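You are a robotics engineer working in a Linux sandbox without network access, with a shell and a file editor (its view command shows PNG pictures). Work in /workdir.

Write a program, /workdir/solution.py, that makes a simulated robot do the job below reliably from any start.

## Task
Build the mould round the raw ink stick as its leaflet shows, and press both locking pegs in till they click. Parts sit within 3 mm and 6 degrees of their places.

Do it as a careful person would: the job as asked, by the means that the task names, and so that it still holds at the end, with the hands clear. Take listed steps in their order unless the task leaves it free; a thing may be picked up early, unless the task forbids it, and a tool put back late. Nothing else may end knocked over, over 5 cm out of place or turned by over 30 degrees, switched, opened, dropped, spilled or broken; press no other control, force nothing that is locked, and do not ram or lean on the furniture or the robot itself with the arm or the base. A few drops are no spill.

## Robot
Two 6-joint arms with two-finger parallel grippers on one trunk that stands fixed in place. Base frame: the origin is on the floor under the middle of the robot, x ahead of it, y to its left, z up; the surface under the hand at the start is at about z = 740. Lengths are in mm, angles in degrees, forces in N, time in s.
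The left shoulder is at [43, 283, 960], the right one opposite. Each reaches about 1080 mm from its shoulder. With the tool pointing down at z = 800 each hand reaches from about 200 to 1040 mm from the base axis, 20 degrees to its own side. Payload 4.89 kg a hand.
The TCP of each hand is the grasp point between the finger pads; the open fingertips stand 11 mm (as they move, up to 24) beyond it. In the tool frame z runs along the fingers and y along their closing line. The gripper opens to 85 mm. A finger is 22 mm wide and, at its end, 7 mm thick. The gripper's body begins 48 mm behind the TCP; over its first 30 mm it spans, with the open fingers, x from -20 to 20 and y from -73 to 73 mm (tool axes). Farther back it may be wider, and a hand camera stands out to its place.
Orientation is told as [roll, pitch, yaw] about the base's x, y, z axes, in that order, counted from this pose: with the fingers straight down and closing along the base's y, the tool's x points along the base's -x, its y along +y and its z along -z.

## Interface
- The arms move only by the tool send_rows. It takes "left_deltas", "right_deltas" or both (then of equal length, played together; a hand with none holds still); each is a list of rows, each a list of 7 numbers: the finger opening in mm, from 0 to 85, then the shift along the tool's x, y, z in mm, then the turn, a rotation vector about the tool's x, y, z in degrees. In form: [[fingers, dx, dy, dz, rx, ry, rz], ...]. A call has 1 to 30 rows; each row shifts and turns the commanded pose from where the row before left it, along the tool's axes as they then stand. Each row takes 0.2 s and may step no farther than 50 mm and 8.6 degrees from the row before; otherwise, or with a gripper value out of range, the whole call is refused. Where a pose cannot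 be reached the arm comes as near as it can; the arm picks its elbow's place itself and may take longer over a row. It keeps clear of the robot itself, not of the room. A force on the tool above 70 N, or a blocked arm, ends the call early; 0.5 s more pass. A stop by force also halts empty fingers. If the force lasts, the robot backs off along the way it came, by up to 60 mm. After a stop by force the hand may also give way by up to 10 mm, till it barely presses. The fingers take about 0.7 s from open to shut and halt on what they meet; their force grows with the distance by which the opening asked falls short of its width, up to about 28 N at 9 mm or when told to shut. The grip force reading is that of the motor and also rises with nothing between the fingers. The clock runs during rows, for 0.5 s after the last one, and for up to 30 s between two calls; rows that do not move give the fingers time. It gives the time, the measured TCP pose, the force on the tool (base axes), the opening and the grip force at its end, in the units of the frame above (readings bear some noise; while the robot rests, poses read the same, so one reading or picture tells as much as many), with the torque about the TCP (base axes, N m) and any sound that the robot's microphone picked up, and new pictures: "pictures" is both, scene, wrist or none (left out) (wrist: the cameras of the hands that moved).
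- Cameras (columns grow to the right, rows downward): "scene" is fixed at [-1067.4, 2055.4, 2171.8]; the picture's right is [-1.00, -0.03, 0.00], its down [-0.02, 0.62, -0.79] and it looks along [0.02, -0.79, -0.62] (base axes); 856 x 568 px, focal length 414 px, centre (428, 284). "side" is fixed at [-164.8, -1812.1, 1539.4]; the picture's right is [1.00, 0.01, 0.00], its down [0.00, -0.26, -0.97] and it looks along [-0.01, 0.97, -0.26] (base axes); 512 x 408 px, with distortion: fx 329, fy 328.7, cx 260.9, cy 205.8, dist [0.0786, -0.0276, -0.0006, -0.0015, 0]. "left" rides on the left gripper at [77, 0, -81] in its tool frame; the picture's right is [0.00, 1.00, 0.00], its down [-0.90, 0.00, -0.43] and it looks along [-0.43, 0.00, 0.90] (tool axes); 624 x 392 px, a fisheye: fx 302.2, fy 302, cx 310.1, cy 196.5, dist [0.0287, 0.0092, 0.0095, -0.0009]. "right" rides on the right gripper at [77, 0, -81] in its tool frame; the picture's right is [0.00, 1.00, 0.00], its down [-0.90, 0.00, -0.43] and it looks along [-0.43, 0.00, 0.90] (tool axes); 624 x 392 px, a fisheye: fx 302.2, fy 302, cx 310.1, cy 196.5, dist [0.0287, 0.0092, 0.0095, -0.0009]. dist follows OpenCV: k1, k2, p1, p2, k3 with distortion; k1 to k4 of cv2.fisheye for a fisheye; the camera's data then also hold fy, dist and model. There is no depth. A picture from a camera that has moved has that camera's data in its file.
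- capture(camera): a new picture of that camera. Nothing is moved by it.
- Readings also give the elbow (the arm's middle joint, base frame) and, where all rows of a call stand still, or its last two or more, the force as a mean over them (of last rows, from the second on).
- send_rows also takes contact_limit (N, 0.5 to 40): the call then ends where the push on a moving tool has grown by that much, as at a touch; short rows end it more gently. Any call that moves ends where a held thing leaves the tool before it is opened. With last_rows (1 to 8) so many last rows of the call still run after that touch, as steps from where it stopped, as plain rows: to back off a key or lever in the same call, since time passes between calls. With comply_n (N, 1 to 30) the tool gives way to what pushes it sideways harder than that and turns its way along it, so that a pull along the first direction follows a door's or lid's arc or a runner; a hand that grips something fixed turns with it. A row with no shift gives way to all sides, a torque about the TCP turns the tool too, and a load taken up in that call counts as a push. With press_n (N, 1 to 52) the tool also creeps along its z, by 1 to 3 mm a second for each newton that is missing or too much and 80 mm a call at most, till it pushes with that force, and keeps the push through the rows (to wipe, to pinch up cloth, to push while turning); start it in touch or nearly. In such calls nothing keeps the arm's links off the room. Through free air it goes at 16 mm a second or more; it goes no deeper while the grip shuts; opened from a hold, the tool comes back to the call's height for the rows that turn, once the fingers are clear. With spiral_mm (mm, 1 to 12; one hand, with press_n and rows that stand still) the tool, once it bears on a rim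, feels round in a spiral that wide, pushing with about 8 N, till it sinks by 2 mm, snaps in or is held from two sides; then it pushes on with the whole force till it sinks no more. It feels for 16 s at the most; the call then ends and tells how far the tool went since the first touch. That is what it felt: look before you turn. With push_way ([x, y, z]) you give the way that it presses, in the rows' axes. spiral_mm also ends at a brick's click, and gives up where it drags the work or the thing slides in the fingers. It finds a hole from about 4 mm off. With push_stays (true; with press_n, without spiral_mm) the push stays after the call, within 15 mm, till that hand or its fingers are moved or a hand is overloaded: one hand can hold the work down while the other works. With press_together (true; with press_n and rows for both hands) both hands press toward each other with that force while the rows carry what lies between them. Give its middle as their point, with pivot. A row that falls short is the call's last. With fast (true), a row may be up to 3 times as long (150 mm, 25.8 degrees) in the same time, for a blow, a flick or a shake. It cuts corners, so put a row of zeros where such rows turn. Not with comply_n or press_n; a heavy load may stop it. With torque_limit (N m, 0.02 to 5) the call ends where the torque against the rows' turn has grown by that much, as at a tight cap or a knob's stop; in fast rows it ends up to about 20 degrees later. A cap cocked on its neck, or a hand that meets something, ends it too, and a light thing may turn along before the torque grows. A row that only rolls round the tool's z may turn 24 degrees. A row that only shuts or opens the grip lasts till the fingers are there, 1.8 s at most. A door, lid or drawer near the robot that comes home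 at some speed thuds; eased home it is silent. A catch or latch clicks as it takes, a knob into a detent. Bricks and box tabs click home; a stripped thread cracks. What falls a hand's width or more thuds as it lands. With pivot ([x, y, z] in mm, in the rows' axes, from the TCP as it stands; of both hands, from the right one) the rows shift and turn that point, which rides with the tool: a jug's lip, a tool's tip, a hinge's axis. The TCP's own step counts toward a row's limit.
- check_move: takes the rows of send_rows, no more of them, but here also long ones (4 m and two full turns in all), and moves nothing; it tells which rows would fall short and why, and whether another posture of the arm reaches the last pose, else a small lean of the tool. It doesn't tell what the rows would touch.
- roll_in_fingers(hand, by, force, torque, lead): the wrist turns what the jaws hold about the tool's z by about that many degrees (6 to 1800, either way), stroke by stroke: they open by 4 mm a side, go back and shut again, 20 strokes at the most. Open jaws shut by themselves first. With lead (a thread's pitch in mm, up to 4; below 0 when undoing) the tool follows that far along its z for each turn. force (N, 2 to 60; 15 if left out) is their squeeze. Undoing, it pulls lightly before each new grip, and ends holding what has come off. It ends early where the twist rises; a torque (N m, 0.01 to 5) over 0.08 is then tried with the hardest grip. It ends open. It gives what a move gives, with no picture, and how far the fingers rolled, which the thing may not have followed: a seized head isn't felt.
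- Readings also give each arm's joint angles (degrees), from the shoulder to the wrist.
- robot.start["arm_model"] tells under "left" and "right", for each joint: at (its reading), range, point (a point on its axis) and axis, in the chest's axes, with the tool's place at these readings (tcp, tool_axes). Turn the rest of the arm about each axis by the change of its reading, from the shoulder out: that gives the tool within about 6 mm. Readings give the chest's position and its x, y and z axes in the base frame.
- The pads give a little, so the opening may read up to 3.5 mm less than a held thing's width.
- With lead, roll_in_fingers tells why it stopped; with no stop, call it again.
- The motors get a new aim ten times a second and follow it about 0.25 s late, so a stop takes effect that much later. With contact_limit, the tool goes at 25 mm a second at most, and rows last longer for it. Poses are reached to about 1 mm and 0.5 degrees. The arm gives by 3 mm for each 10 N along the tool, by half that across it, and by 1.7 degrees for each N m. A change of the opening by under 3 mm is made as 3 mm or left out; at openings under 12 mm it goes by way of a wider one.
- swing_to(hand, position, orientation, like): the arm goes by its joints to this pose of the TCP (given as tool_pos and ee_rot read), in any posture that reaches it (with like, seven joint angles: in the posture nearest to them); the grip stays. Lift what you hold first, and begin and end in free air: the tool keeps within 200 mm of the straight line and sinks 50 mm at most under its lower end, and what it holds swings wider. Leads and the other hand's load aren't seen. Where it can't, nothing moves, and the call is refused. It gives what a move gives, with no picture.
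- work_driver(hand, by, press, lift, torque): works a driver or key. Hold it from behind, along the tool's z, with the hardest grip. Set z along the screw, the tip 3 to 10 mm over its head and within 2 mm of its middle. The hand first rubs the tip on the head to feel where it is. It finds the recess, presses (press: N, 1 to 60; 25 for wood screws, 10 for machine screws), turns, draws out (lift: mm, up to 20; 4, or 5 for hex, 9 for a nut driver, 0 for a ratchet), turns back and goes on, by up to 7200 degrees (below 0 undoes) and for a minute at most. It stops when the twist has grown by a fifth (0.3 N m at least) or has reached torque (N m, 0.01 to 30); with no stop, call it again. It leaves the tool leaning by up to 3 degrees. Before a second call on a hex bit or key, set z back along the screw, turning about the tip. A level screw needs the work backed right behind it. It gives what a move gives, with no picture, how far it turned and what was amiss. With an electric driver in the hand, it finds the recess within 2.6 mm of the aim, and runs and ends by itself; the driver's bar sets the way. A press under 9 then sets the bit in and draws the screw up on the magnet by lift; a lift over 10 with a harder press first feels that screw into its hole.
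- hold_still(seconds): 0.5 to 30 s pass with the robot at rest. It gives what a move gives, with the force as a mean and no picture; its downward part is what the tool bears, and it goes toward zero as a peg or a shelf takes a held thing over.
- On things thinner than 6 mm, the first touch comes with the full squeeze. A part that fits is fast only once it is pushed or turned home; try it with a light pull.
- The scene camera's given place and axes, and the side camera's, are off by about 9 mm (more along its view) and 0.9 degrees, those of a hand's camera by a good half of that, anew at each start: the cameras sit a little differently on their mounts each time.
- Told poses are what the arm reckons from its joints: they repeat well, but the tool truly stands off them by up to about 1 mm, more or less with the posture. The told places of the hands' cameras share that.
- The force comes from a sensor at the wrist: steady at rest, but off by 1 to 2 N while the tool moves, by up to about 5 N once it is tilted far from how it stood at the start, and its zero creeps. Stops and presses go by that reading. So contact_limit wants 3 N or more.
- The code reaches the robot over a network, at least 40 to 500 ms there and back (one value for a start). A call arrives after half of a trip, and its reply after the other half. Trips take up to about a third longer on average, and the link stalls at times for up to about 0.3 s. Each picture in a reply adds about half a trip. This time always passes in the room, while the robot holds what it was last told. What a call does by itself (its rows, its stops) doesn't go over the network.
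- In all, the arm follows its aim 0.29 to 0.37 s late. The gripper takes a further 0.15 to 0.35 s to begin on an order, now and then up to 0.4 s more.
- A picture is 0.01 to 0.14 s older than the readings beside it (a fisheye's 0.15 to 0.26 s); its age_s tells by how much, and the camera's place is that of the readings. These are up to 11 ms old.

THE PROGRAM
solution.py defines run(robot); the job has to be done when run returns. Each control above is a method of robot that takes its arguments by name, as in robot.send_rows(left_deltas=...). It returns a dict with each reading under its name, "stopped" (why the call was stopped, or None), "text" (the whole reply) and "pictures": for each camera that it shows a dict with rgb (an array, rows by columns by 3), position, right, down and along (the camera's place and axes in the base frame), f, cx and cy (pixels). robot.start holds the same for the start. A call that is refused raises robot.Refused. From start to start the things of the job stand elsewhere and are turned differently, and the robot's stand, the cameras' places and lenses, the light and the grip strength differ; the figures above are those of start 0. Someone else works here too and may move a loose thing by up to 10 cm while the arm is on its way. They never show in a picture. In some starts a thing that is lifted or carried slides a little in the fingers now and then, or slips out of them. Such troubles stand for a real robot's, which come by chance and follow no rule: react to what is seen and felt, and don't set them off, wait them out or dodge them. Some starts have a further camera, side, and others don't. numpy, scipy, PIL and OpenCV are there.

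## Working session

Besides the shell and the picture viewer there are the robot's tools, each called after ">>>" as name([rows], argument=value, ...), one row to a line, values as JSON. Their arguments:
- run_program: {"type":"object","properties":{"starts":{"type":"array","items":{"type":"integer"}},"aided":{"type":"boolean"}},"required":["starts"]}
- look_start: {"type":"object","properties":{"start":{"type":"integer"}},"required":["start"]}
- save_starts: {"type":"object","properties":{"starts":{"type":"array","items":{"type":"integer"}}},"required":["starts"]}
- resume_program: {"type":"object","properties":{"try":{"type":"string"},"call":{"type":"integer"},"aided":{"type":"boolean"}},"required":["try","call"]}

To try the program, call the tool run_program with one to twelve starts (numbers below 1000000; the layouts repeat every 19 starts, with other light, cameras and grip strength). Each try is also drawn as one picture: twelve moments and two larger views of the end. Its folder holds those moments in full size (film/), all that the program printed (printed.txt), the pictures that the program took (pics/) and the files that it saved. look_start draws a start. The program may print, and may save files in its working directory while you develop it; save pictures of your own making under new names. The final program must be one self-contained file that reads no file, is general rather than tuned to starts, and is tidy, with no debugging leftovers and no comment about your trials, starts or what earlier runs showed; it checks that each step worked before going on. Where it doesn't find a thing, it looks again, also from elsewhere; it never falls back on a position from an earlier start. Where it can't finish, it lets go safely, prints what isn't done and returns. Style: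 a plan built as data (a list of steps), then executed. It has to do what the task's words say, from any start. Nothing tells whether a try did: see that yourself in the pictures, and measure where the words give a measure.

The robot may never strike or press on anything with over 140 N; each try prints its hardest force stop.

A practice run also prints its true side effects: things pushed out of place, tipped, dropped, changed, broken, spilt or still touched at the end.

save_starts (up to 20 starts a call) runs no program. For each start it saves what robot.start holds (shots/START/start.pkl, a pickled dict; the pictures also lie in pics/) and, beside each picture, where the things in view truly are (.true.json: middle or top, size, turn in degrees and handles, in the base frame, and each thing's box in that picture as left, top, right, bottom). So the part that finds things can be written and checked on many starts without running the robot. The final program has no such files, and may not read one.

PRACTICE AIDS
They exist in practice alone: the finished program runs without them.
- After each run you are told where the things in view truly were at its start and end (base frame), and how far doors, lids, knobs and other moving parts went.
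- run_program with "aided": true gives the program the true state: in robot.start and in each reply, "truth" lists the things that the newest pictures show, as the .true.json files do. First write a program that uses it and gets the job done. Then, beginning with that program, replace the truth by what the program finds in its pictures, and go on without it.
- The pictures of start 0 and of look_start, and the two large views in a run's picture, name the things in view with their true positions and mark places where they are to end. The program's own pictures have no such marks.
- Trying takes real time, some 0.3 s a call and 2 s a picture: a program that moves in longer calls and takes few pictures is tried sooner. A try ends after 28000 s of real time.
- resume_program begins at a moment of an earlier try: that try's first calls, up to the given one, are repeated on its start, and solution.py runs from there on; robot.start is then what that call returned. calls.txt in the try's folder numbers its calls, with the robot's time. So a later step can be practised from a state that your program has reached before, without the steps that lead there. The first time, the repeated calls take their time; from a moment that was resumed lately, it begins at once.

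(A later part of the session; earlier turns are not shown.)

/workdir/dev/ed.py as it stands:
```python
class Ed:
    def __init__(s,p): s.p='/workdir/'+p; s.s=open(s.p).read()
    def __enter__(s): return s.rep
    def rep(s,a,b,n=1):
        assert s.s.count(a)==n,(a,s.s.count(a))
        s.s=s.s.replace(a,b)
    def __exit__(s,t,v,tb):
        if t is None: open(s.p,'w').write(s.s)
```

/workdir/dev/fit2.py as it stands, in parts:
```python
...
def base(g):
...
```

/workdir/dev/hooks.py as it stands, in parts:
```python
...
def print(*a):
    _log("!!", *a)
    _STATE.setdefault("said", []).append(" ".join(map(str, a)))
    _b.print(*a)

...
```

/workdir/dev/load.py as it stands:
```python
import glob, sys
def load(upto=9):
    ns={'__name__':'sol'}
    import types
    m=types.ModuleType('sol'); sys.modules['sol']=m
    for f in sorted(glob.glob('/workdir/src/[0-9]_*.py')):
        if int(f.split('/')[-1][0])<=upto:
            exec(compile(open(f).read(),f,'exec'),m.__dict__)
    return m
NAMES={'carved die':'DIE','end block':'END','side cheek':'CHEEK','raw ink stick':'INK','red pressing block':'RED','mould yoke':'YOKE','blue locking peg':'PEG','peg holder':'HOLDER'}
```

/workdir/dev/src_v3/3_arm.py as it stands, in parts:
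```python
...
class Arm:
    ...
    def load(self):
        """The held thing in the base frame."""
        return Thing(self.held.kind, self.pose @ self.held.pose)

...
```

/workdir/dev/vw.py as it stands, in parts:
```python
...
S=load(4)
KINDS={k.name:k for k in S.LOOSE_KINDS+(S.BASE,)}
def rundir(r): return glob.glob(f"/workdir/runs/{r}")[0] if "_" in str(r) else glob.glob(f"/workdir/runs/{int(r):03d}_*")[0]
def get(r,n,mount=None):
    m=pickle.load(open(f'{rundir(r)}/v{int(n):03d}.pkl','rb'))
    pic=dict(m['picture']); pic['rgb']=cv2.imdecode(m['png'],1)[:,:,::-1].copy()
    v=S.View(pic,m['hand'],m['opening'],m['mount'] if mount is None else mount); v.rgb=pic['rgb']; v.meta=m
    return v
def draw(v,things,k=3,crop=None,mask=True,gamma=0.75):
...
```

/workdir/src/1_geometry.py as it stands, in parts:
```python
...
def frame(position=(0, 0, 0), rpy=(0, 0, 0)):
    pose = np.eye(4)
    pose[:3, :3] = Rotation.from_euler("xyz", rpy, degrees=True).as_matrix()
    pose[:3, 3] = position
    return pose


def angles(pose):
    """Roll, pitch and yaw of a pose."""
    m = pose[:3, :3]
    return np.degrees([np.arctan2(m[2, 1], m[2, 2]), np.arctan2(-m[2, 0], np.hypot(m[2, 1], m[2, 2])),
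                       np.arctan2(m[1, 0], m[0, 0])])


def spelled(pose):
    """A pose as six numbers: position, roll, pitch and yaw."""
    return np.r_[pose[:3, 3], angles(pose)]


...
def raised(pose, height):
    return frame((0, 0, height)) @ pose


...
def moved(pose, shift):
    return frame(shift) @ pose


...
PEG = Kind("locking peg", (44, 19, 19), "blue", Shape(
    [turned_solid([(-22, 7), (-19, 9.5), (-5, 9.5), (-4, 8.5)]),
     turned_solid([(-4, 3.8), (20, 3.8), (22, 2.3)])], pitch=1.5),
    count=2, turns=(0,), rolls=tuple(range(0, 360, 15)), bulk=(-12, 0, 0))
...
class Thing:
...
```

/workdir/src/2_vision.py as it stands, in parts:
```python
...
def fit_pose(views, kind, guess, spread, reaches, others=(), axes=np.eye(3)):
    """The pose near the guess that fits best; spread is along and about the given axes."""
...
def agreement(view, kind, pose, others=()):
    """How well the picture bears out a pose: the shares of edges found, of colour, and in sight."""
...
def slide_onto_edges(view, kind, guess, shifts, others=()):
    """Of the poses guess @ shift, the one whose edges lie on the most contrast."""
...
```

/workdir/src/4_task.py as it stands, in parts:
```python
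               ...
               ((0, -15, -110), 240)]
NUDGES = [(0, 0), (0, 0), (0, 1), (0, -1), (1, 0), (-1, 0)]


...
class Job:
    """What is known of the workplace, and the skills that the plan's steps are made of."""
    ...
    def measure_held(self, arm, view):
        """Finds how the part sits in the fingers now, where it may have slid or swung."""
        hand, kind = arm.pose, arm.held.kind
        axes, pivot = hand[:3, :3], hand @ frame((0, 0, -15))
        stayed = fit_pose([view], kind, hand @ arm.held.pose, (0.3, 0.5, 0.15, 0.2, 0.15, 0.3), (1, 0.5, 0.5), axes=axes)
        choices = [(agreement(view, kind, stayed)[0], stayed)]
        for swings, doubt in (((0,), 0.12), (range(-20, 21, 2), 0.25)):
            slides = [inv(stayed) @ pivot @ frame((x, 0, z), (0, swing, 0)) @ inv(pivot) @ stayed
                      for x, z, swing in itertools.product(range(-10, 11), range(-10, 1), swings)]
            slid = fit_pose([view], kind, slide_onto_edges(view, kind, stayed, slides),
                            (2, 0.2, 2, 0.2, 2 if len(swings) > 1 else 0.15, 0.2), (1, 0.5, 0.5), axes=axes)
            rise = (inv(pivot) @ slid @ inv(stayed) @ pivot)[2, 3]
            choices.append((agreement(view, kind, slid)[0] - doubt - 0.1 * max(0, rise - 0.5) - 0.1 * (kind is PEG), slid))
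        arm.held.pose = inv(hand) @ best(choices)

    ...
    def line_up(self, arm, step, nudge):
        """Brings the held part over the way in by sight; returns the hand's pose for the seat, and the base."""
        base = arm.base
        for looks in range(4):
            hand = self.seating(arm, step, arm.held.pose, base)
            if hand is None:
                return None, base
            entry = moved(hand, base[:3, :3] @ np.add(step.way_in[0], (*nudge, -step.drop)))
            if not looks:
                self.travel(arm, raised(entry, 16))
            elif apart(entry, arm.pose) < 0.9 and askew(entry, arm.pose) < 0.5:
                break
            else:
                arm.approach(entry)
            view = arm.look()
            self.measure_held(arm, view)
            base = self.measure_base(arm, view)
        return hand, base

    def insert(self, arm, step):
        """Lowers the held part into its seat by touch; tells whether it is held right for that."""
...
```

View /workdir/view/v.png

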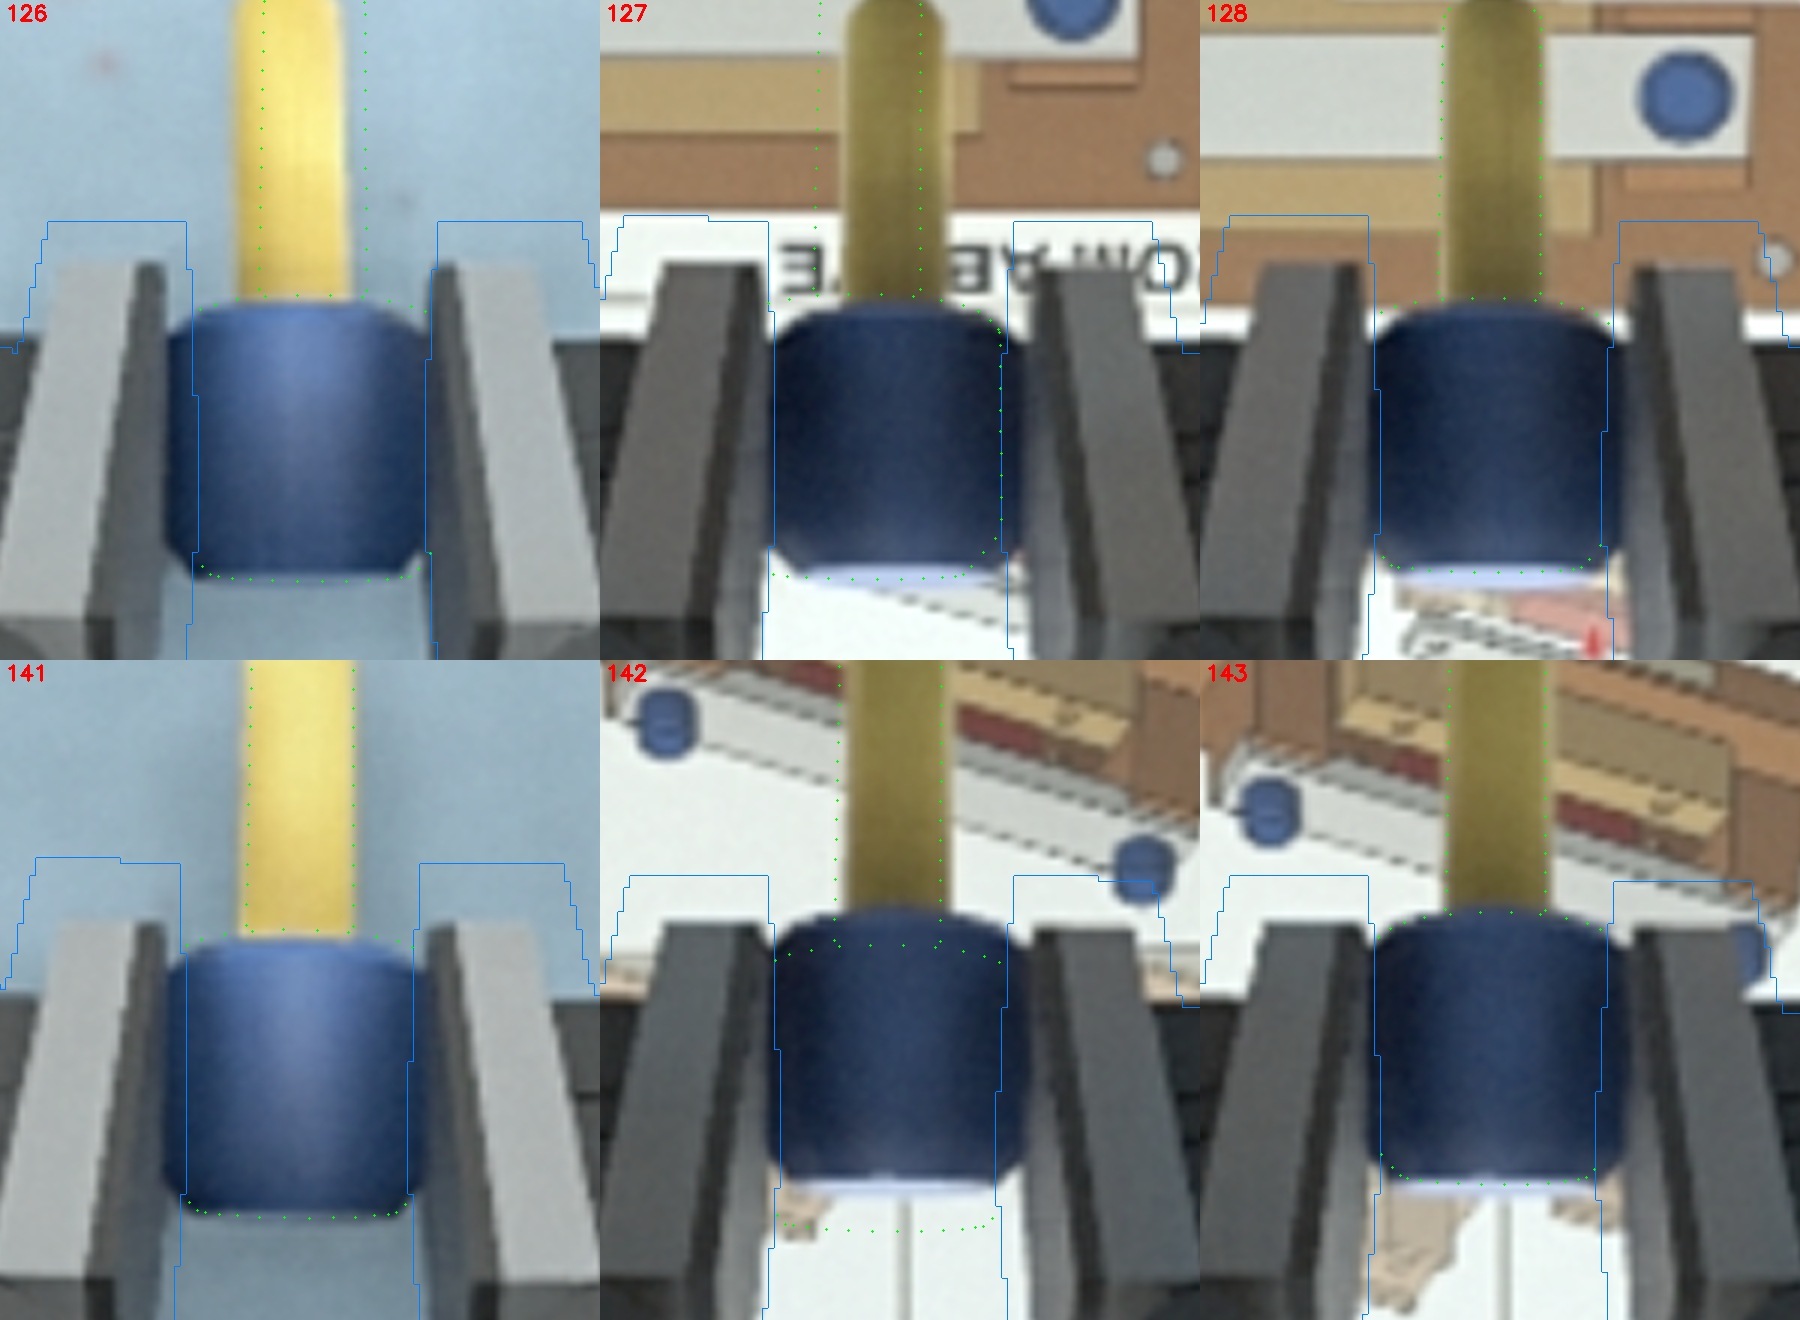

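```bash
cd /workdir && grep -h "> line_up" runs/01[2-6]*/log.txt | grep -v "\[-\?0.0, -\?0.0\]" | sort | uniq -c; python3 - <<'E'
import glob,re,numpy as np
# real slides as estimated
for d in sorted(glob.glob('/workdir/runs/01[2-6]*')):
    prev=None; pitch=None
    for l in open(d+'/log.txt'):
        if l.startswith('> take'): prev=None
        if l.startswith('  view'): v=l.split()[0]; pitch=re.findall(r'-?\d+\.\d+',l.split('[')[1])[4]
        if l.startswith('  held'):
            p=np.array(list(map(float,re.findall(r'-?\d+\.\d+',l.split('@')[1]))))
            if prev is not None and np.linalg.norm((p-prev)[[0,2]])>1.5: print(d[14:],v,l.split(':')[0][7:],'pitch',pitch,(p-prev).round(1))
            prev=p
E
```

```text
      4 > line_up [left, lay the carved die on its pins, [0, 0]]
      2 > line_up [left, lay the yoke on the posts, [0, 0]]
      3 > line_up [left, put in the ink stick, [0, 0]]
      2 > line_up [left, put in the pressing block, [0, 0]]
      4 > line_up [left, set the first end block, [0, 0]]
      1 > line_up [left, set the first side cheek, [0, 0]]
      3 > line_up [left, set the second end block, [0, 0]]
      1 > line_up [left, set the second side cheek, [0, 0]]
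      1 > line_up [left, stick the second peg in, [0, 0]]
      1 > line_up [right, put in the ink stick, [0, 0]]
      3 > line_up [right, set the first side cheek, [0, 0]]
      1 > line_up [right, set the second end block, [0, 0]]
      3 > line_up [right, set the second side cheek, [0, 0]]
      4 > line_up [right, stick the first peg in, [0, 0]]
      1 > line_up [right, stick the first peg in, [0.0, -2.5]]
      1 > line_up [right, stick the first peg in, [0.0, 2.5]]
      1 > line_up [right, stick the second peg in, [-2.5, 0.0]]
      2 > line_up [right, stick the second peg in, [0, 0]]
      1 > line_up [right, stick the second peg in, [0.0, -2.5]]
      1 > line_up [right, stick the second peg in, [0.0, 2.5]]
      1 > line_up [right, stick the second peg in, [2.5, 0.0]]
012_start100 view47 ink stick pitch -0.0 [-1.9 -0.2  5.4  0.   2.  -0.1]
012_start102 view46 ink stick pitch 0.5 [-7.1  0.3  4.9 -0.  -3.1  0.1]
013_start104 view95 locking peg pitch -44.8 [ 0.2  0.  -3.6  0.   0.   0.1]
013_start110 view66 side cheek pitch -0.2 [ 0.   0.2 -2.7  0.   3.  -0.1]
013_start111 view26 end block pitch 0.1 [ 1.8 -1.3 -2.   0.1  0.   0. ]
015_start114 view41 end block pitch -0.1 [-0.4  0.2 -5.1  0.   0.   0. ]
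015_start114 view54 side cheek pitch -0.1 [-1.8 -0.2  0.3  0.1  0.1  0. ]
015_start114 view61 side cheek pitch -0.0 [-0.1  1.3 -2.2  0.   0.2  0.2]
015_start115 view52 side cheek pitch 0.1 [ 0.2 -0.4 -2.2 -0.   0.   0.1]
015_start115 view70 pressing block pitch -0.0 [-1.   1.  -2.7  0.   0.  -0.3]
015_start118 view81 locking peg pitch -45.3 [ 2.3e+00 -3.0e-01 -3.0e-01  0.0e+00  0.0e+00 -3.6e+02]
016_start36 view127 locking peg pitch -45.1 [ 3.200e+00  1.300e+00 -4.300e+00 -2.000e-01  0.000e+00  3.598e+02]
016_start36 view142 locking peg pitch -45.2 [ 2.5  0.5 -8.7  0.   0.   0.1]
```

```bash
cd /workdir && python3 - <<'E'
import sys; sys.path.insert(0,'dev')
from ed import Ed
with Ed('src/4_task.py') as rep:
    rep('''        for swings, doubt in (((0,), 0.12), (range(-20, 21, 2), 0.25)):
            slides = [inv(stayed) @ pivot @ frame((x, 0, z), (0, swing, 0)) @ inv(pivot) @ stayed
                      for x, z, swing in itertools.product(range(-10, 11), range(-10, 1), swings)]
            slid = fit_pose([view], kind, slide_onto_edges(view, kind, stayed, slides),
                            (2, 0.2, 2, 0.2, 2 if len(swings) > 1 else 0.15, 0.2), (1, 0.5, 0.5), axes=axes)
            rise = (inv(pivot) @ slid @ inv(stayed) @ pivot)[2, 3]
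            choices.append((agreement(view, kind, slid)[0] - doubt - 0.1 * max(0, rise - 0.5) - 0.1 * (kind is PEG), slid))
''','''        for aside, swung, doubt in SLIDES:
            slides = [inv(stayed) @ pivot @ frame((x, 0, z), (0, swing, 0)) @ inv(pivot) @ stayed for x, z, swing
                      in itertools.product(range(-aside, aside + 1), range(-10, 1), range(-swung, swung + 1, 2))]
            slid = fit_pose([view], kind, slide_onto_edges(view, kind, stayed, slides),
                            (0.1 + aside / 5, 0.2, 2, 0.2, 0.15 + swung / 10, 0.2), (1, 0.5, 0.5), axes=axes)
            rise = (inv(pivot) @ slid @ inv(stayed) @ pivot)[2, 3]
            doubt += 0.1 * max(0, rise - 0.5) + 0.1 * (kind is PEG)
            choices.append((agreement(view, kind, slid)[0] - doubt, slid))
''')
    rep('''NUDGES = [(0, 0), (0, 0), (0, 1), (0, -1), (1, 0), (-1, 0)]
''','''NUDGES = [(0, 0), (0, 0), (1, 0), (-1, 0), (2, 0), (-2, 0), (0, 1), (0, -1)]    # along the pads and across them
# Ways for a part to slide down in the fingers: how far aside and swung as well, and how doubtful that is.
SLIDES = [(0, 0, 0.08), (10, 0, 0.18), (10, 20, 0.25)]
''')
    rep('''            entry = moved(hand, base[:3, :3] @ np.add(step.way_in[0], (*nudge, -step.drop)))
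''','''            aside = nudge @ [np.cross(hand[:3, 1], (0, 0, 1)), hand[:3, 1]]
            entry = raised(moved(hand, base[:3, :3] @ step.way_in[0] + aside), -step.drop)
''')
E
cat > dev/t_held.py <<'E'
import sys; sys.path.insert(0,'/workdir/dev')
from vw import *
import os,re
class A: pass
log=[]
b0=S.best
def b(ch):
    log[:]=ch; return b0(ch)
S.best=b
for d in sorted(glob.glob('/workdir/runs/01[2-9]*')):
    run=os.path.basename(d); last=None
    for l in open(d+'/log.txt'):
        if l.startswith('  view'): last=int(l.split()[0][4:])
        if l.startswith('  held') and (len(sys.argv)<2 or sys.argv[1] in l):
            v=get(run,last); m=v.meta; a=A(); a.pose=m['hand']; a.held=S.Thing(KINDS[m['held'][0]],m['held'][1])
            S.Job.measure_held(None,a,v)
            k=int(np.argmax([c[0] for c in log]))
            if k or log[0][0]<0.55: print(run,last,m['held'][0],k,' | '.join(f"{s:.2f} {(S.spelled(np.linalg.inv(a.pose)@p)-S.spelled(m['held'][1]))[[0,2,4]].round(1).tolist()}" for s,p in log),flush=True)
E
python3 dev/t_held.py
```

```text
012_start101 71 locking peg 2 0.67 [0.0, -0.0, 0.0] | 0.49 [0.1, -0.2, 0.0] | 0.67 [2.1, 0.3, -0.0] | 0.60 [2.1, 0.4, -1.6]
013_start104 44 end block 1 0.68 [-0.7, -0.1, -0.0] | 0.89 [-0.6, -1.4, -0.1] | 0.79 [0.6, -2.8, -0.0] | 0.72 [0.6, -2.9, -0.0]
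013_start104 49 side cheek 1 0.59 [-0.5, -0.1, 0.1] | 0.69 [-0.4, -2.8, 0.0] | 0.68 [0.5, -3.5, 0.0] | 0.61 [0.3, -3.3, -0.2]
013_start104 91 locking peg 2 0.44 [0.1, 0.0, -0.0] | 0.39 [0.1, 2.7, -0.0] | 0.72 [1.9, 0.4, -0.0] | 0.65 [2.7, -0.9, 2.2]
013_start104 95 locking peg 1 0.66 [-0.6, -0.1, -0.0] | 0.72 [-0.6, -2.6, -0.0] | 0.61 [0.1, -3.5, -0.0] | 0.51 [0.1, -3.3, -4.1]
013_start106 42 side cheek 2 0.58 [0.3, -0.0, 0.0] | 0.74 [0.4, -1.8, 0.1] | 0.75 [1.5, -2.6, 0.1] | 0.68 [1.5, -2.6, 0.1]
013_start107 31 end block 0 0.42 [-0.0, 0.0, -0.0] | 0.38 [-0.0, 0.1, -0.0] | 0.26 [0.3, -0.4, -0.0] | 0.16 [-2.4, -2.0, -0.0]
013_start107 50 ink stick 2 0.52 [0.2, 0.0, -0.0] | 0.53 [0.2, 1.8, -0.0] | 0.75 [1.5, 0.6, -0.0] | 0.65 [2.0, -0.6, -1.7]
013_start107 60 yoke 1 0.55 [-0.3, -0.1, 0.0] | 0.86 [-0.4, -4.1, 0.1] | 0.78 [-0.6, -4.0, 0.1] | 0.71 [-0.7, -4.1, 0.3]
013_start107 73 locking peg 3 0.38 [0.0, 0.0, -0.0] | 0.24 [0.1, 3.8, -0.0] | 0.61 [1.8, 1.7, -0.0] | 0.65 [3.1, -1.1, 4.9]
013_start108 40 end block 1 0.61 [-0.4, -0.1, 0.0] | 0.74 [-0.3, -1.4, 0.0] | 0.70 [1.5, -3.6, 0.0] | 0.63 [1.5, -3.7, 0.0]
013_start108 41 end block 0 0.52 [0.1, 0.0, 0.0] | 0.42 [0.1, 0.1, 0.0] | 0.33 [-0.1, 0.4, 0.0] | 0.26 [6.4, -3.4, 0.0]
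013_start109 31 end block 0 0.54 [-0.4, -0.1, 0.0] | 0.46 [-0.4, -0.2, 0.0] | 0.36 [0.2, -0.8, 0.0] | 0.32 [0.4, -1.4, 0.0]
013_start110 52 end block 1 0.81 [-0.4, -0.1, 0.0] | 0.82 [-0.3, -1.1, 0.0] | 0.77 [1.6, -3.4, 0.0] | 0.70 [1.5, -3.3, 0.0]
013_start110 66 side cheek 3 0.72 [0.3, -0.0, 0.1] | 0.63 [0.3, -4.7, 0.2] | 0.46 [2.4, -6.1, 0.2] | 0.73 [0.0, -2.7, 3.0]
013_start111 25 end block 0 0.41 [0.0, 0.0, -0.0] | 0.29 [0.0, 1.0, 0.0] | 0.22 [0.5, 0.3, 0.0] | 0.24 [-1.2, 0.3, 5.1]
013_start111 26 end block 0 0.53 [0.2, 0.0, -0.0] | 0.50 [0.2, 0.2, -0.0] | 0.48 [1.8, -1.9, 0.0] | 0.39 [1.7, -2.1, 1.3]
013_start111 60 ink stick 0 0.51 [-0.0, 0.0, 0.0] | 0.48 [-0.0, 0.5, 0.0] | 0.34 [-0.5, 1.4, 0.0] | 0.23 [-1.1, 2.6, -1.6]
015_start106 40 end block 1 0.62 [-0.6, -0.1, 0.0] | 0.90 [-0.6, -1.0, 0.0] | 0.80 [0.7, -2.6, 0.0] | 0.73 [0.7, -2.6, 0.1]
015_start106 90 pressing block 1 0.86 [0.0, -0.0, 0.0] | 0.87 [0.0, 0.4, 0.1] | 0.77 [-0.0, 0.4, 0.1] | 0.69 [0.3, -0.5, 2.1]
015_start106 95 yoke 1 0.60 [-0.2, -0.1, -0.0] | 0.87 [-0.2, -2.7, 0.3] | 0.77 [-0.1, -2.8, 0.3] | 0.70 [-0.3, -3.0, 0.8]
015_start114 41 end block 1 0.19 [-0.0, 0.0, -0.0] | 0.60 [-0.0, -5.5, -0.0] | 0.53 [-0.4, -5.0, -0.0] | 0.42 [-0.6, -4.6, -0.0]
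015_start114 61 side cheek 1 0.70 [-0.4, -0.1, 0.1] | 0.87 [-0.4, -2.0, 0.1] | 0.77 [-0.2, -2.3, 0.1] | 0.71 [0.2, -2.9, 0.7]
015_start115 52 side cheek 1 0.61 [-0.5, -0.1, -0.0] | 0.69 [-0.4, -1.4, -0.1] | 0.66 [0.2, -2.2, 0.0] | 0.59 [0.3, -2.3, 0.2]
015_start115 70 pressing block 3 0.33 [0.1, -0.0, 0.0] | 0.48 [0.1, -6.2, 0.0] | 0.52 [-1.1, -2.7, 0.0] | 0.56 [-1.6, -0.6, -3.5]
015_start115 76 yoke 1 0.85 [-0.2, -0.2, -0.0] | 0.86 [-0.2, -2.0, -0.1] | 0.78 [-0.4, -2.0, -0.1] | 0.69 [-1.0, -2.0, -0.4]
015_start115 77 yoke 1 0.90 [-0.2, -0.2, -0.0] | 0.90 [-0.2, -1.7, -0.0] | 0.81 [-0.3, -1.7, -0.0] | 0.75 [-0.5, -1.7, -0.1]
015_start118 39 side cheek 0 0.23 [0.0, -0.0, -0.0] | 0.15 [0.0, 0.0, -0.0] | 0.06 [-0.0, 0.0, -0.0] | 0.05 [7.6, -11.7, 7.6]
015_start118 40 side cheek 1 0.24 [0.0, 0.0, 0.0] | 0.40 [0.0, 0.3, 0.0] | 0.30 [0.0, 0.3, 0.0] | 0.33 [7.0, -9.2, 8.0]
015_start118 54 ink stick 0 0.55 [0.0, 0.0, 0.0] | 0.48 [-0.0, 0.4, 0.0] | 0.37 [-0.3, 0.8, 0.0] | 0.40 [-0.8, 2.0, -1.2]
015_start118 81 locking peg 2 0.56 [0.2, 0.0, 0.0] | 0.51 [0.2, 1.8, -0.0] | 0.68 [2.3, -0.3, -0.0] | 0.61 [2.3, -0.2, -0.8]
016_start36 127 locking peg 2 0.28 [-0.1, -0.0, -0.0] | 0.24 [-0.1, -0.8, -0.0] | 0.50 [3.2, -4.3, -0.0] | 0.43 [3.4, -4.7, -1.3]
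016_start36 142 locking peg 1 0.49 [-0.1, -0.0, -0.0] | 0.63 [-0.1, -4.9, -0.0] | 0.44 [2.5, -8.7, 0.0] | 0.46 [-1.3, -3.7, -7.9]
```

```bash
cd /workdir && grep -B12 -A16 "view39 " runs/015_start118/log.txt | grep -v "stock\|  base" | sed -e 's/\.0\([],)]\)/\1/g' -e 's/, /,/g' | cut -c1-170; cat > /tmp/t.py <<'E'
import sys; sys.path.insert(0,'/workdir/dev')
from vw import *
ims=[]
for r,n in (('015_start118',38),('015_start118',39),('015_start118',40),('013_start107',31),('013_start111',25),('013_start108',41)):
    v=get(r,n); m=v.meta
    th=[(S.Thing(KINDS[m['held'][0]],m['hand']@m['held'][1]),(0,255,0))] if m['held'] else []
    im=draw(v,th,k=3,crop=(210,110,410,340)) if n<41 and '118' in r else draw(v,th,k=5,crop=(250,170,370,308)); cv2.putText(im,str(n),(5,20),0,0.7,(0,0,255),2); ims.append(im)
cv2.imwrite('/workdir/view/v.png',np.vstack([np.hstack(ims[:3]),np.hstack(ims[3:])]))
E
python3 /tmp/t.py
```

```text
  view36 t=293.8 right [790.9,-135.5,884.6,0.1,-0.1,-70.3] open 85.1
> take [right,side cheek:1.00@[790.2,-134.9,754,-0,0,109.6],grasp(w16.0 m0 c0 [0,0,26.1,0,-0,180])]
  view37 t=298.6 right [790.4,-135.4,809.8,0,-0.1,-70.3] open 24.3
  measure take side cheek:1.00@[790.2,-134.9,754.2,-0,0,109.7] from [790.2,-134.9,754,-0,0,109.6]
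  send t=304.2 {'contact_limit': 7} -> None [] at [790,-135.5,779.8,0,-0.1,-70.3] aimz 780.1 F [0.5,-0.2,0.5] open 24.3
  grip 0.0 -> 16.0 force 36.2
  view38 t=308.8 right [789.8,-135.5,799.5,0,-0.1,-70.3] open 16.0
  hyp ['0.92 [-0.3,-1.2,-25.7,-0,0,179.9]','0.79 [-0.3,-1.2,-25.4,-0.1,0.1,179.9]','0.67 [-0.2,-1.2,-25.7,-0.1,0.4,179.9]']
  held side cheek:1.00@[-0.3,-1.2,-25.7,-0,0,179.9]
  taken side cheek:1.00@[-0.3,-1.2,-25.7,-0,0,179.9]
> line_up [right,set the first side cheek,[0,0]]
  view39 t=318.1 right [768.1,49.8,848.1,0.1,-0.1,89.8] open 16.0
  hyp ['0.23 [-0.3,-0.9,-25.7,-0,0,179.9]','0.13 [-0.3,-0.8,-25.7,-0,0,179.9]','0.05 [7.3,-0.7,-37.4,-0,7.7,179.7]']
  held side cheek:1.00@[-0.3,-0.9,-25.7,-0,0,179.9]
  approach miss [-0.1,-0,0.5,0.2,0.4,0]
  view40 t=326.9 right [768.1,49.7,832.4,0.1,0.4,89.8] open 16.0
  hyp ['0.24 [-0.3,-0.4,-25.7,-0,0.1,180]','0.36 [-0.3,0.2,-25.4,0.1,0.1,-179.6]','0.33 [6.7,0.1,-34.8,0.2,8.1,-179.6]']
  held side cheek:1.00@[-0.3,0.2,-25.4,0.1,0.1,-179.6]
  approach miss [0.1,-0.1,0.5,0.1,-0.2,0]
  view41 t=330.4 right [769.2,49.9,832.1,0.2,-0.1,89.3] open 16.0
  hyp ['0.95 [-0.3,1.3,-25.4,0.2,0.1,179.8]','0.83 [-0.4,1.3,-25.3,0.2,0.1,179.7]','0.70 [-0.4,1.3,-25.3,0.2,0.1,179.7]']
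  held side cheek:1.00@[-0.3,1.3,-25.4,0.2,0.1,179.8]
  approach miss [0.2,0.3,-0.3,0.1,-0.2,-0.1]
  view42 t=334.0 right [770,50.1,831.4,0.2,-0.1,89.8] open 16.0
  hyp ['0.95 [-0.5,1.2,-25.5,0.2,0,179.7]','0.84 [-0.4,1.2,-25.8,0.1,0,179.7]','0.71 [-0.4,1.2,-25.8,0.1,0.1,179.7]']
```

View /workdir/view/v.png

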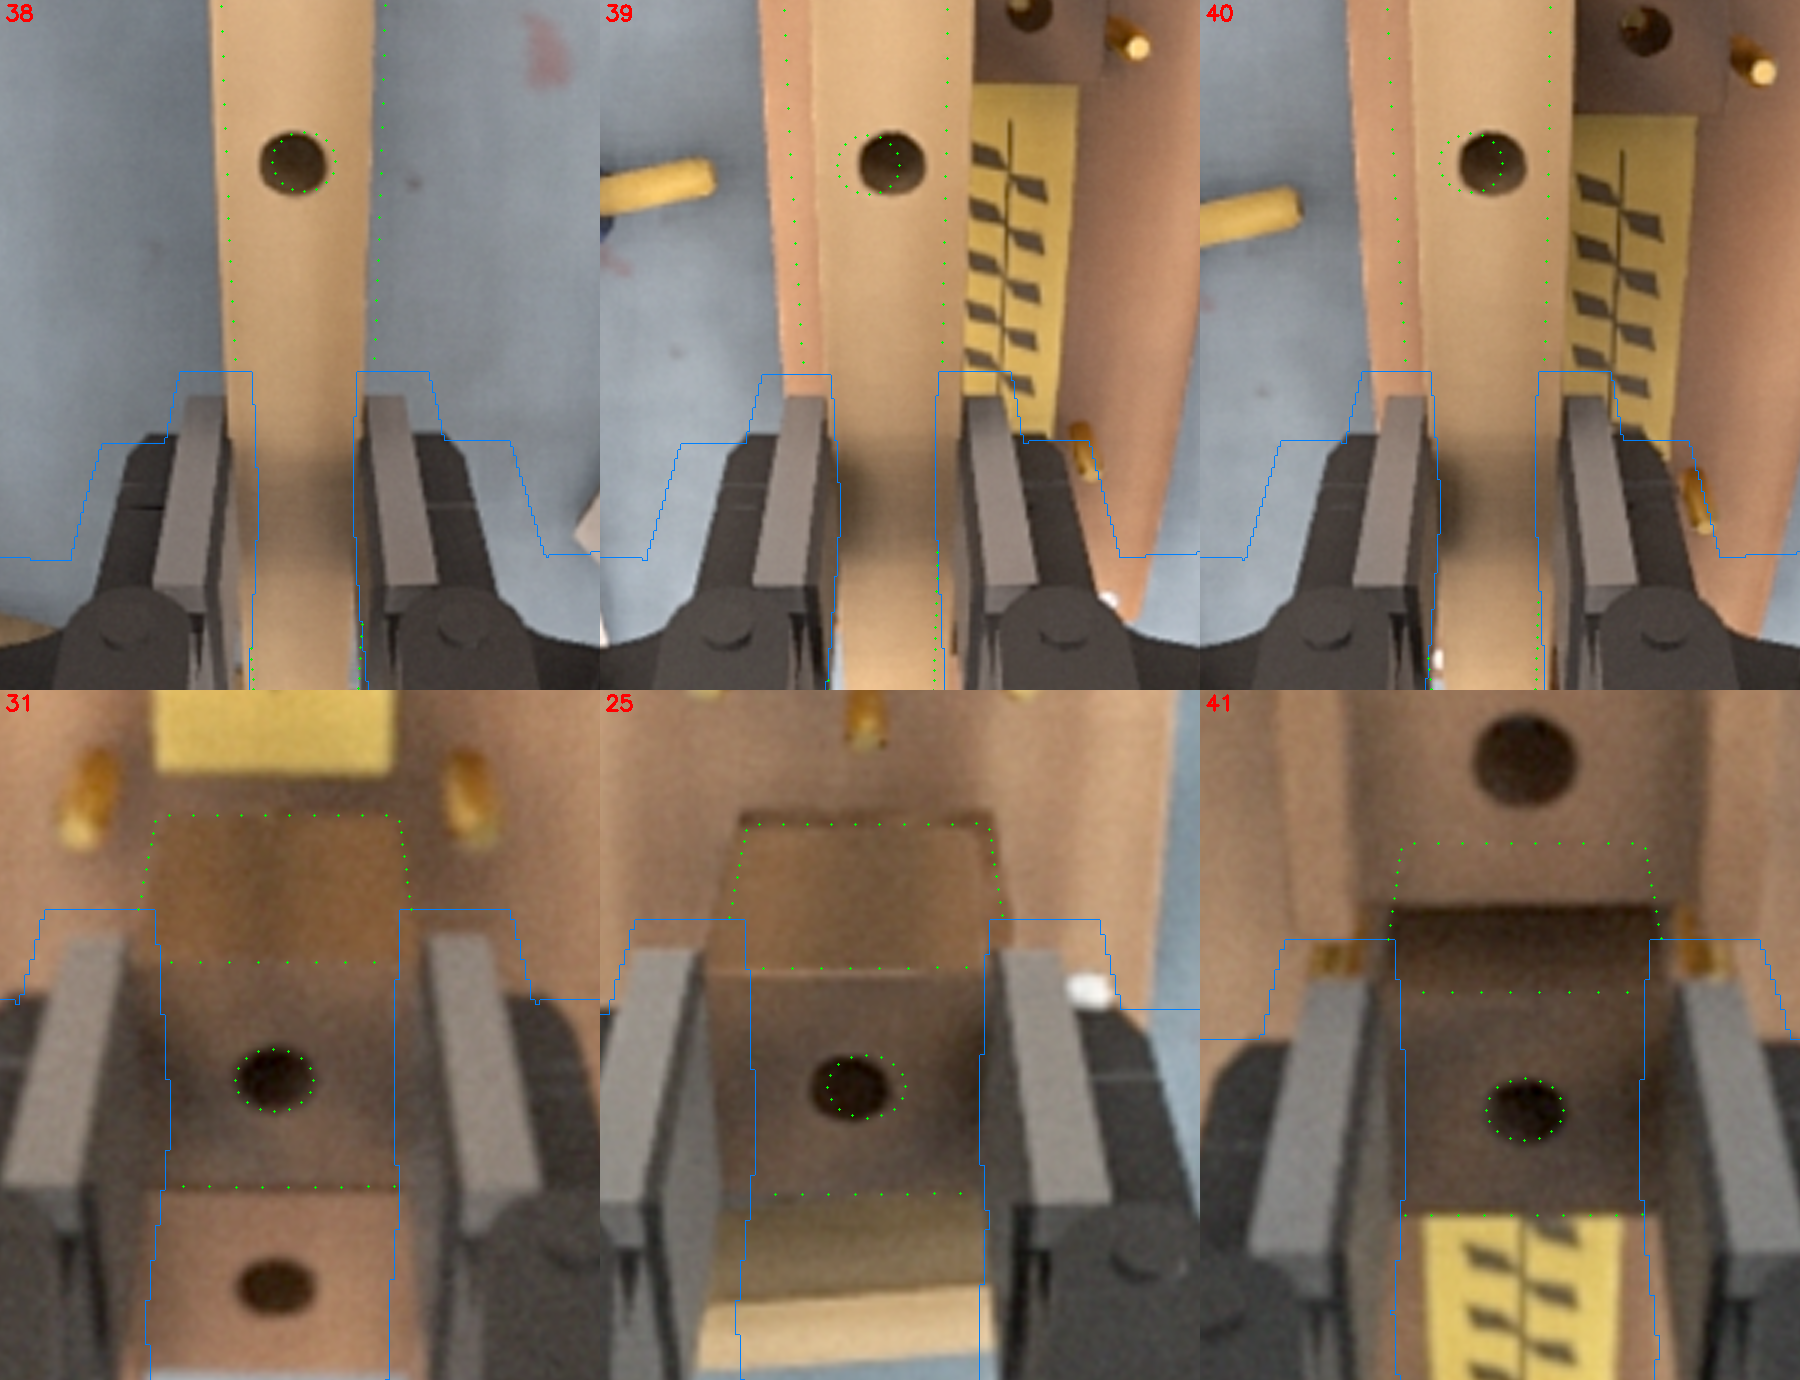

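```bash
cd /workdir && cat > /tmp/t.py <<'E'
import sys; sys.path.insert(0,'/workdir/dev')
from vw import *
from scipy.spatial.transform import Rotation
np.set_printoptions(suppress=True,linewidth=200)
for run in ('015_start118',):
  for n in list(range(0,18))+list(range(30,46)):
    m=pickle.load(open(f'{rundir(run)}/v{n:03d}.pkl','rb')); p=m['picture']
    axes=np.column_stack([p['right'],p['down'],p['along']]); told=np.eye(4); told[:3,:3]=axes; told[:3,3]=p['position']
    rel=np.linalg.inv(m['hand'])@told
    print(n,m['side'],S.spelled(m['hand']).round(1),rel[:3,3].round(2),S.angles(rel).round(2))
E
python3 /tmp/t.py
```

```text
0 left [ 559.8  199.7 1060.     0.    -0.     0. ] [-76.2   0.1  82. ] [154.46  -0.01  90.03]
1 left [ 700.   229.8 1040.6    0.    -0.     0. ] [-76.4   0.   81.7] [154.45  -0.02  90.02]
2 right [ 559.6 -200.5 1059.8    0.    -0.     0. ] [-78.   -0.4  81.9] [154.41  -0.    90.01]
3 right [ 699.8 -231.  1039.7    0.    -0.     0. ] [-78.1  -0.1  82. ] [154.42   0.02  90.02]
4 right [699.1  47.6 955.4   0.   -0.1   0. ] [-77.86   0.    82.24] [154.49  -0.01  90.01]
5 right [746.9  38.8 873.8   0.1  -0.   90. ] [-77.5    1.14  82.  ] [154.44   0.08  90.  ]
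6 right [746.9  57.7 873.6  -0.1  -0.1 -90.1] [-76.26  -1.18  82.13] [154.57  -0.07  89.95]
7 right [742.3  47.8 865.5  -0.1  -0.1  -0. ] [-78.16  -0.34  82.04] [154.46  -0.05  89.95]
8 right [664.9  48.4 873.2   0.  -30.2   0.1] [-77.43  -0.41  82.67] [154.52  -0.05  89.94]
9 right [709.2  -5.9 874.1   0.1 -25.1  54.9] [-77.84   0.96  82.4 ] [154.47   0.    89.97]
10 right [709.3 101.5 873.6   0.  -25.3 -55.1] [-77.08  -1.28  82.12] [154.53  -0.04  89.95]
11 left [699.3  48.4 955.    0.   -0.    0. ] [-76.5  -0.1  81.6] [154.47  -0.01  90.02]
12 left [747.   39.2 874.7   0.2  -0.2  89.8] [-77.01  -0.78  81.67] [154.5    0.03  90.02]
13 left [746.9  57.2 874.4  -0.2   0.  -89.9] [-77.     0.35  81.6 ] [154.58  -0.03  90.03]
14 left [742.7  48.4 864.9   0.    0.   -0.1] [-76.7   -0.03  82.  ] [154.45  -0.02  90.01]
15 left [664.5  48.2 873.3  -0.1 -30.1  -0.2] [-76.13   0.49  81.23] [154.51  -0.01  89.98]
16 left [709.3  -5.6 873.6   0.  -25.1  54.8] [-76.39  -0.35  81.83] [154.52   0.02  90.  ]
17 left [709.4 101.5 873.3   0.2 -24.9 -55.1] [-76.64   0.37  81.77] [154.52  -0.05  89.98]
30 left [647.6 263.6 884.7   0.2  -0.  -26.2] [-76.43   0.46  81.9 ] [154.52  -0.06  90.03]
31 left [647.9 263.6 813.    0.1   0.3 -26.7] [-76.46   0.19  81.7 ] [154.45  -0.06  90.02]
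32 left [648.2 263.2 803.1   0.1   0.2 -26.2] [-76.58   0.49  81.83] [154.51  -0.05  90.03]
33 left [747.2 104.3 840.5   0.    0.  -89.7] [-77.    0.3  81.9] [154.54  -0.07  90.03]
34 left [747.4 102.8 824.6   0.    0.  -89.7] [-76.9   0.4  81.7] [154.54  -0.07  90.02]
35 left [747.  102.4 860.1   0.1   0.1 -90.2] [-77.24   0.67  81.46] [154.5   -0.    90.05]
36 right [ 790.9 -135.5  884.6    0.1   -0.1  -70.3] [-77.14  -1.5   81.74] [154.56  -0.01  90.04]
37 right [ 790.4 -135.4  809.8    0.    -0.1  -70.3] [-77.03  -1.36  82.03] [154.58  -0.06  90.03]
38 right [ 789.8 -135.5  799.5    0.    -0.1  -70.3] [-77.07  -1.46  82.13] [154.55  -0.05  90.04]
39 right [768.1  49.8 848.1   0.1  -0.1  89.8] [-77.36   1.27  82.03] [154.45   0.02  89.97]
40 right [768.1  49.7 832.4   0.1   0.4  89.8] [-77.18   1.28  82.16] [154.47   0.03  89.98]
41 right [769.2  49.9 832.1   0.2  -0.1  89.3] [-77.28   1.54  82.23] [154.45   0.07  89.97]
42 right [770.   50.1 831.4   0.2  -0.1  89.8] [-77.26   1.42  81.73] [154.47   0.05  89.98]
43 right [769.1  49.8 859.2   0.1  -0.   89.8] [-77.6    1.17  82.  ] [154.51   0.03  90.01]
44 right [ 771.3 -235.9  884.3   -0.    -0.2    2.7] [-78.21  -0.2   81.67] [154.42   0.    89.96]
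45 right [ 771.6 -235.7  809.9   -0.    -0.1    2.7] [-78.05  -0.22  82.24] [154.46   0.03  89.96]
```

```bash
cd /workdir && cat > /tmp/t.py <<'E'
import sys; sys.path.insert(0,'/workdir/dev')
from vw import *
np.set_printoptions(suppress=True,linewidth=200)
for d in sorted(glob.glob('/workdir/runs/01[2356]*'))[::2]:
  D={'left':[],'right':[]}
  for f in sorted(glob.glob(d+'/v*.pkl')):
    m=pickle.load(open(f,'rb')); D[m['side']].append((m['hand'],np.array(m['picture']['position'])))
  for side,rows in D.items():
    A=np.vstack([np.hstack([h[:3,:3],np.eye(3)]) for h,_ in rows]); b=np.concatenate([p-h[:3,3] for h,p in rows])
    x=np.linalg.lstsq(A,b,rcond=None)[0]; r=(A@x-b).reshape(-1,3)
    A2=np.vstack([np.hstack([h[:3,:3],np.eye(3),np.kron(np.eye(3),(h[:3,3]-(700,0,850))/100)]) for h,_ in rows]); x2=np.linalg.lstsq(A2,b,rcond=None)[0]; r2=(A2@x2-b).reshape(-1,3)
    print(d[14:],side,len(rows),x.round(2),'rms',r.std(0).round(2),'with slope',r2.std(0).round(2))
print(m['picture']['position'],m['picture']['right'])
E
python3 /tmp/t.py
```

```text
012_start100 left 24 [-76.81  -0.02  81.76   0.52  -0.18  -0.03] rms [0.14 0.14 0.13] with slope [0.14 0.14 0.13]
012_start100 right 24 [-76.92  -0.02  81.33  -1.39   0.37   0.67] rms [0.13 0.15 0.17] with slope [0.12 0.13 0.16]
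012_start102 left 24 [-76.91   0.    81.95  -0.33   0.17  -0.25] rms [0.17 0.15 0.16] with slope [0.17 0.14 0.15]
012_start102 right 23 [-76.91   0.06  81.34   0.85  -0.38   0.5 ] rms [0.21 0.13 0.16] with slope [0.18 0.13 0.15]
013_start104 left 80 [-76.92   0.03  81.45   0.49   0.17   0.26] rms [0.17 0.16 0.16] with slope [0.16 0.16 0.15]
013_start104 right 34 [-76.9    0.02  81.41  -1.1   -0.67   0.6 ] rms [0.16 0.14 0.17] with slope [0.16 0.13 0.16]
013_start106 left 26 [-76.87   0.    81.31   0.32   0.34   0.38] rms [0.16 0.12 0.15] with slope [0.15 0.13 0.15]
013_start106 right 49 [-76.95   0.06  81.48  -0.6   -0.97   0.39] rms [0.17 0.14 0.17] with slope [0.15 0.14 0.17]
013_start108 left 162 [-76.9   -0.    81.52  -0.01  -0.4    0.15] rms [0.16 0.17 0.15] with slope [0.16 0.17 0.15]
013_start108 right 137 [-76.91   0.    81.47  -0.05   0.95   0.38] rms [0.17 0.17 0.16] with slope [0.17 0.17 0.16]
013_start110 left 85 [-76.92  -0.    81.5   -0.35  -0.21   0.15] rms [0.16 0.14 0.15] with slope [0.16 0.14 0.15]
013_start110 right 15 [-76.84  -0.06  81.53   0.8    0.57   0.33] rms [0.2  0.13 0.11] with slope [0.17 0.12 0.11]
015_start106 left 52 [-76.89  -0.03  81.48   0.26   0.31   0.23] rms [0.15 0.15 0.14] with slope [0.14 0.15 0.14]
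015_start106 right 83 [-76.91   0.05  81.5   -0.59  -0.87   0.43] rms [0.15 0.15 0.15] with slope [0.14 0.14 0.15]
015_start113 left 64 [-76.89   0.03  81.51  -0.4    0.01   0.19] rms [0.17 0.14 0.16] with slope [0.17 0.14 0.15]
015_start113 right 37 [-76.89  -0.01  81.61   0.91   0.02   0.23] rms [0.15 0.18 0.18] with slope [0.13 0.18 0.17]
015_start115 left 52 [-76.88  -0.04  81.57  -0.48   0.05   0.13] rms [0.14 0.15 0.14] with slope [0.14 0.14 0.13]
015_start115 right 44 [-76.9    0.    81.47   1.12   0.01   0.44] rms [0.12 0.17 0.14] with slope [0.11 0.16 0.14]
016_start36 left 82 [-76.89  -0.02  81.44   0.38  -0.2    0.27] rms [0.15 0.16 0.16] with slope [0.15 0.16 0.16]
016_start36 right 89 [-76.89  -0.03  81.46  -0.95   0.34   0.45] rms [0.16 0.18 0.14] with slope [0.16 0.17 0.13]
[821.7  84.8 943.1] [ 0.9389 -0.3443 -0.0009]
```

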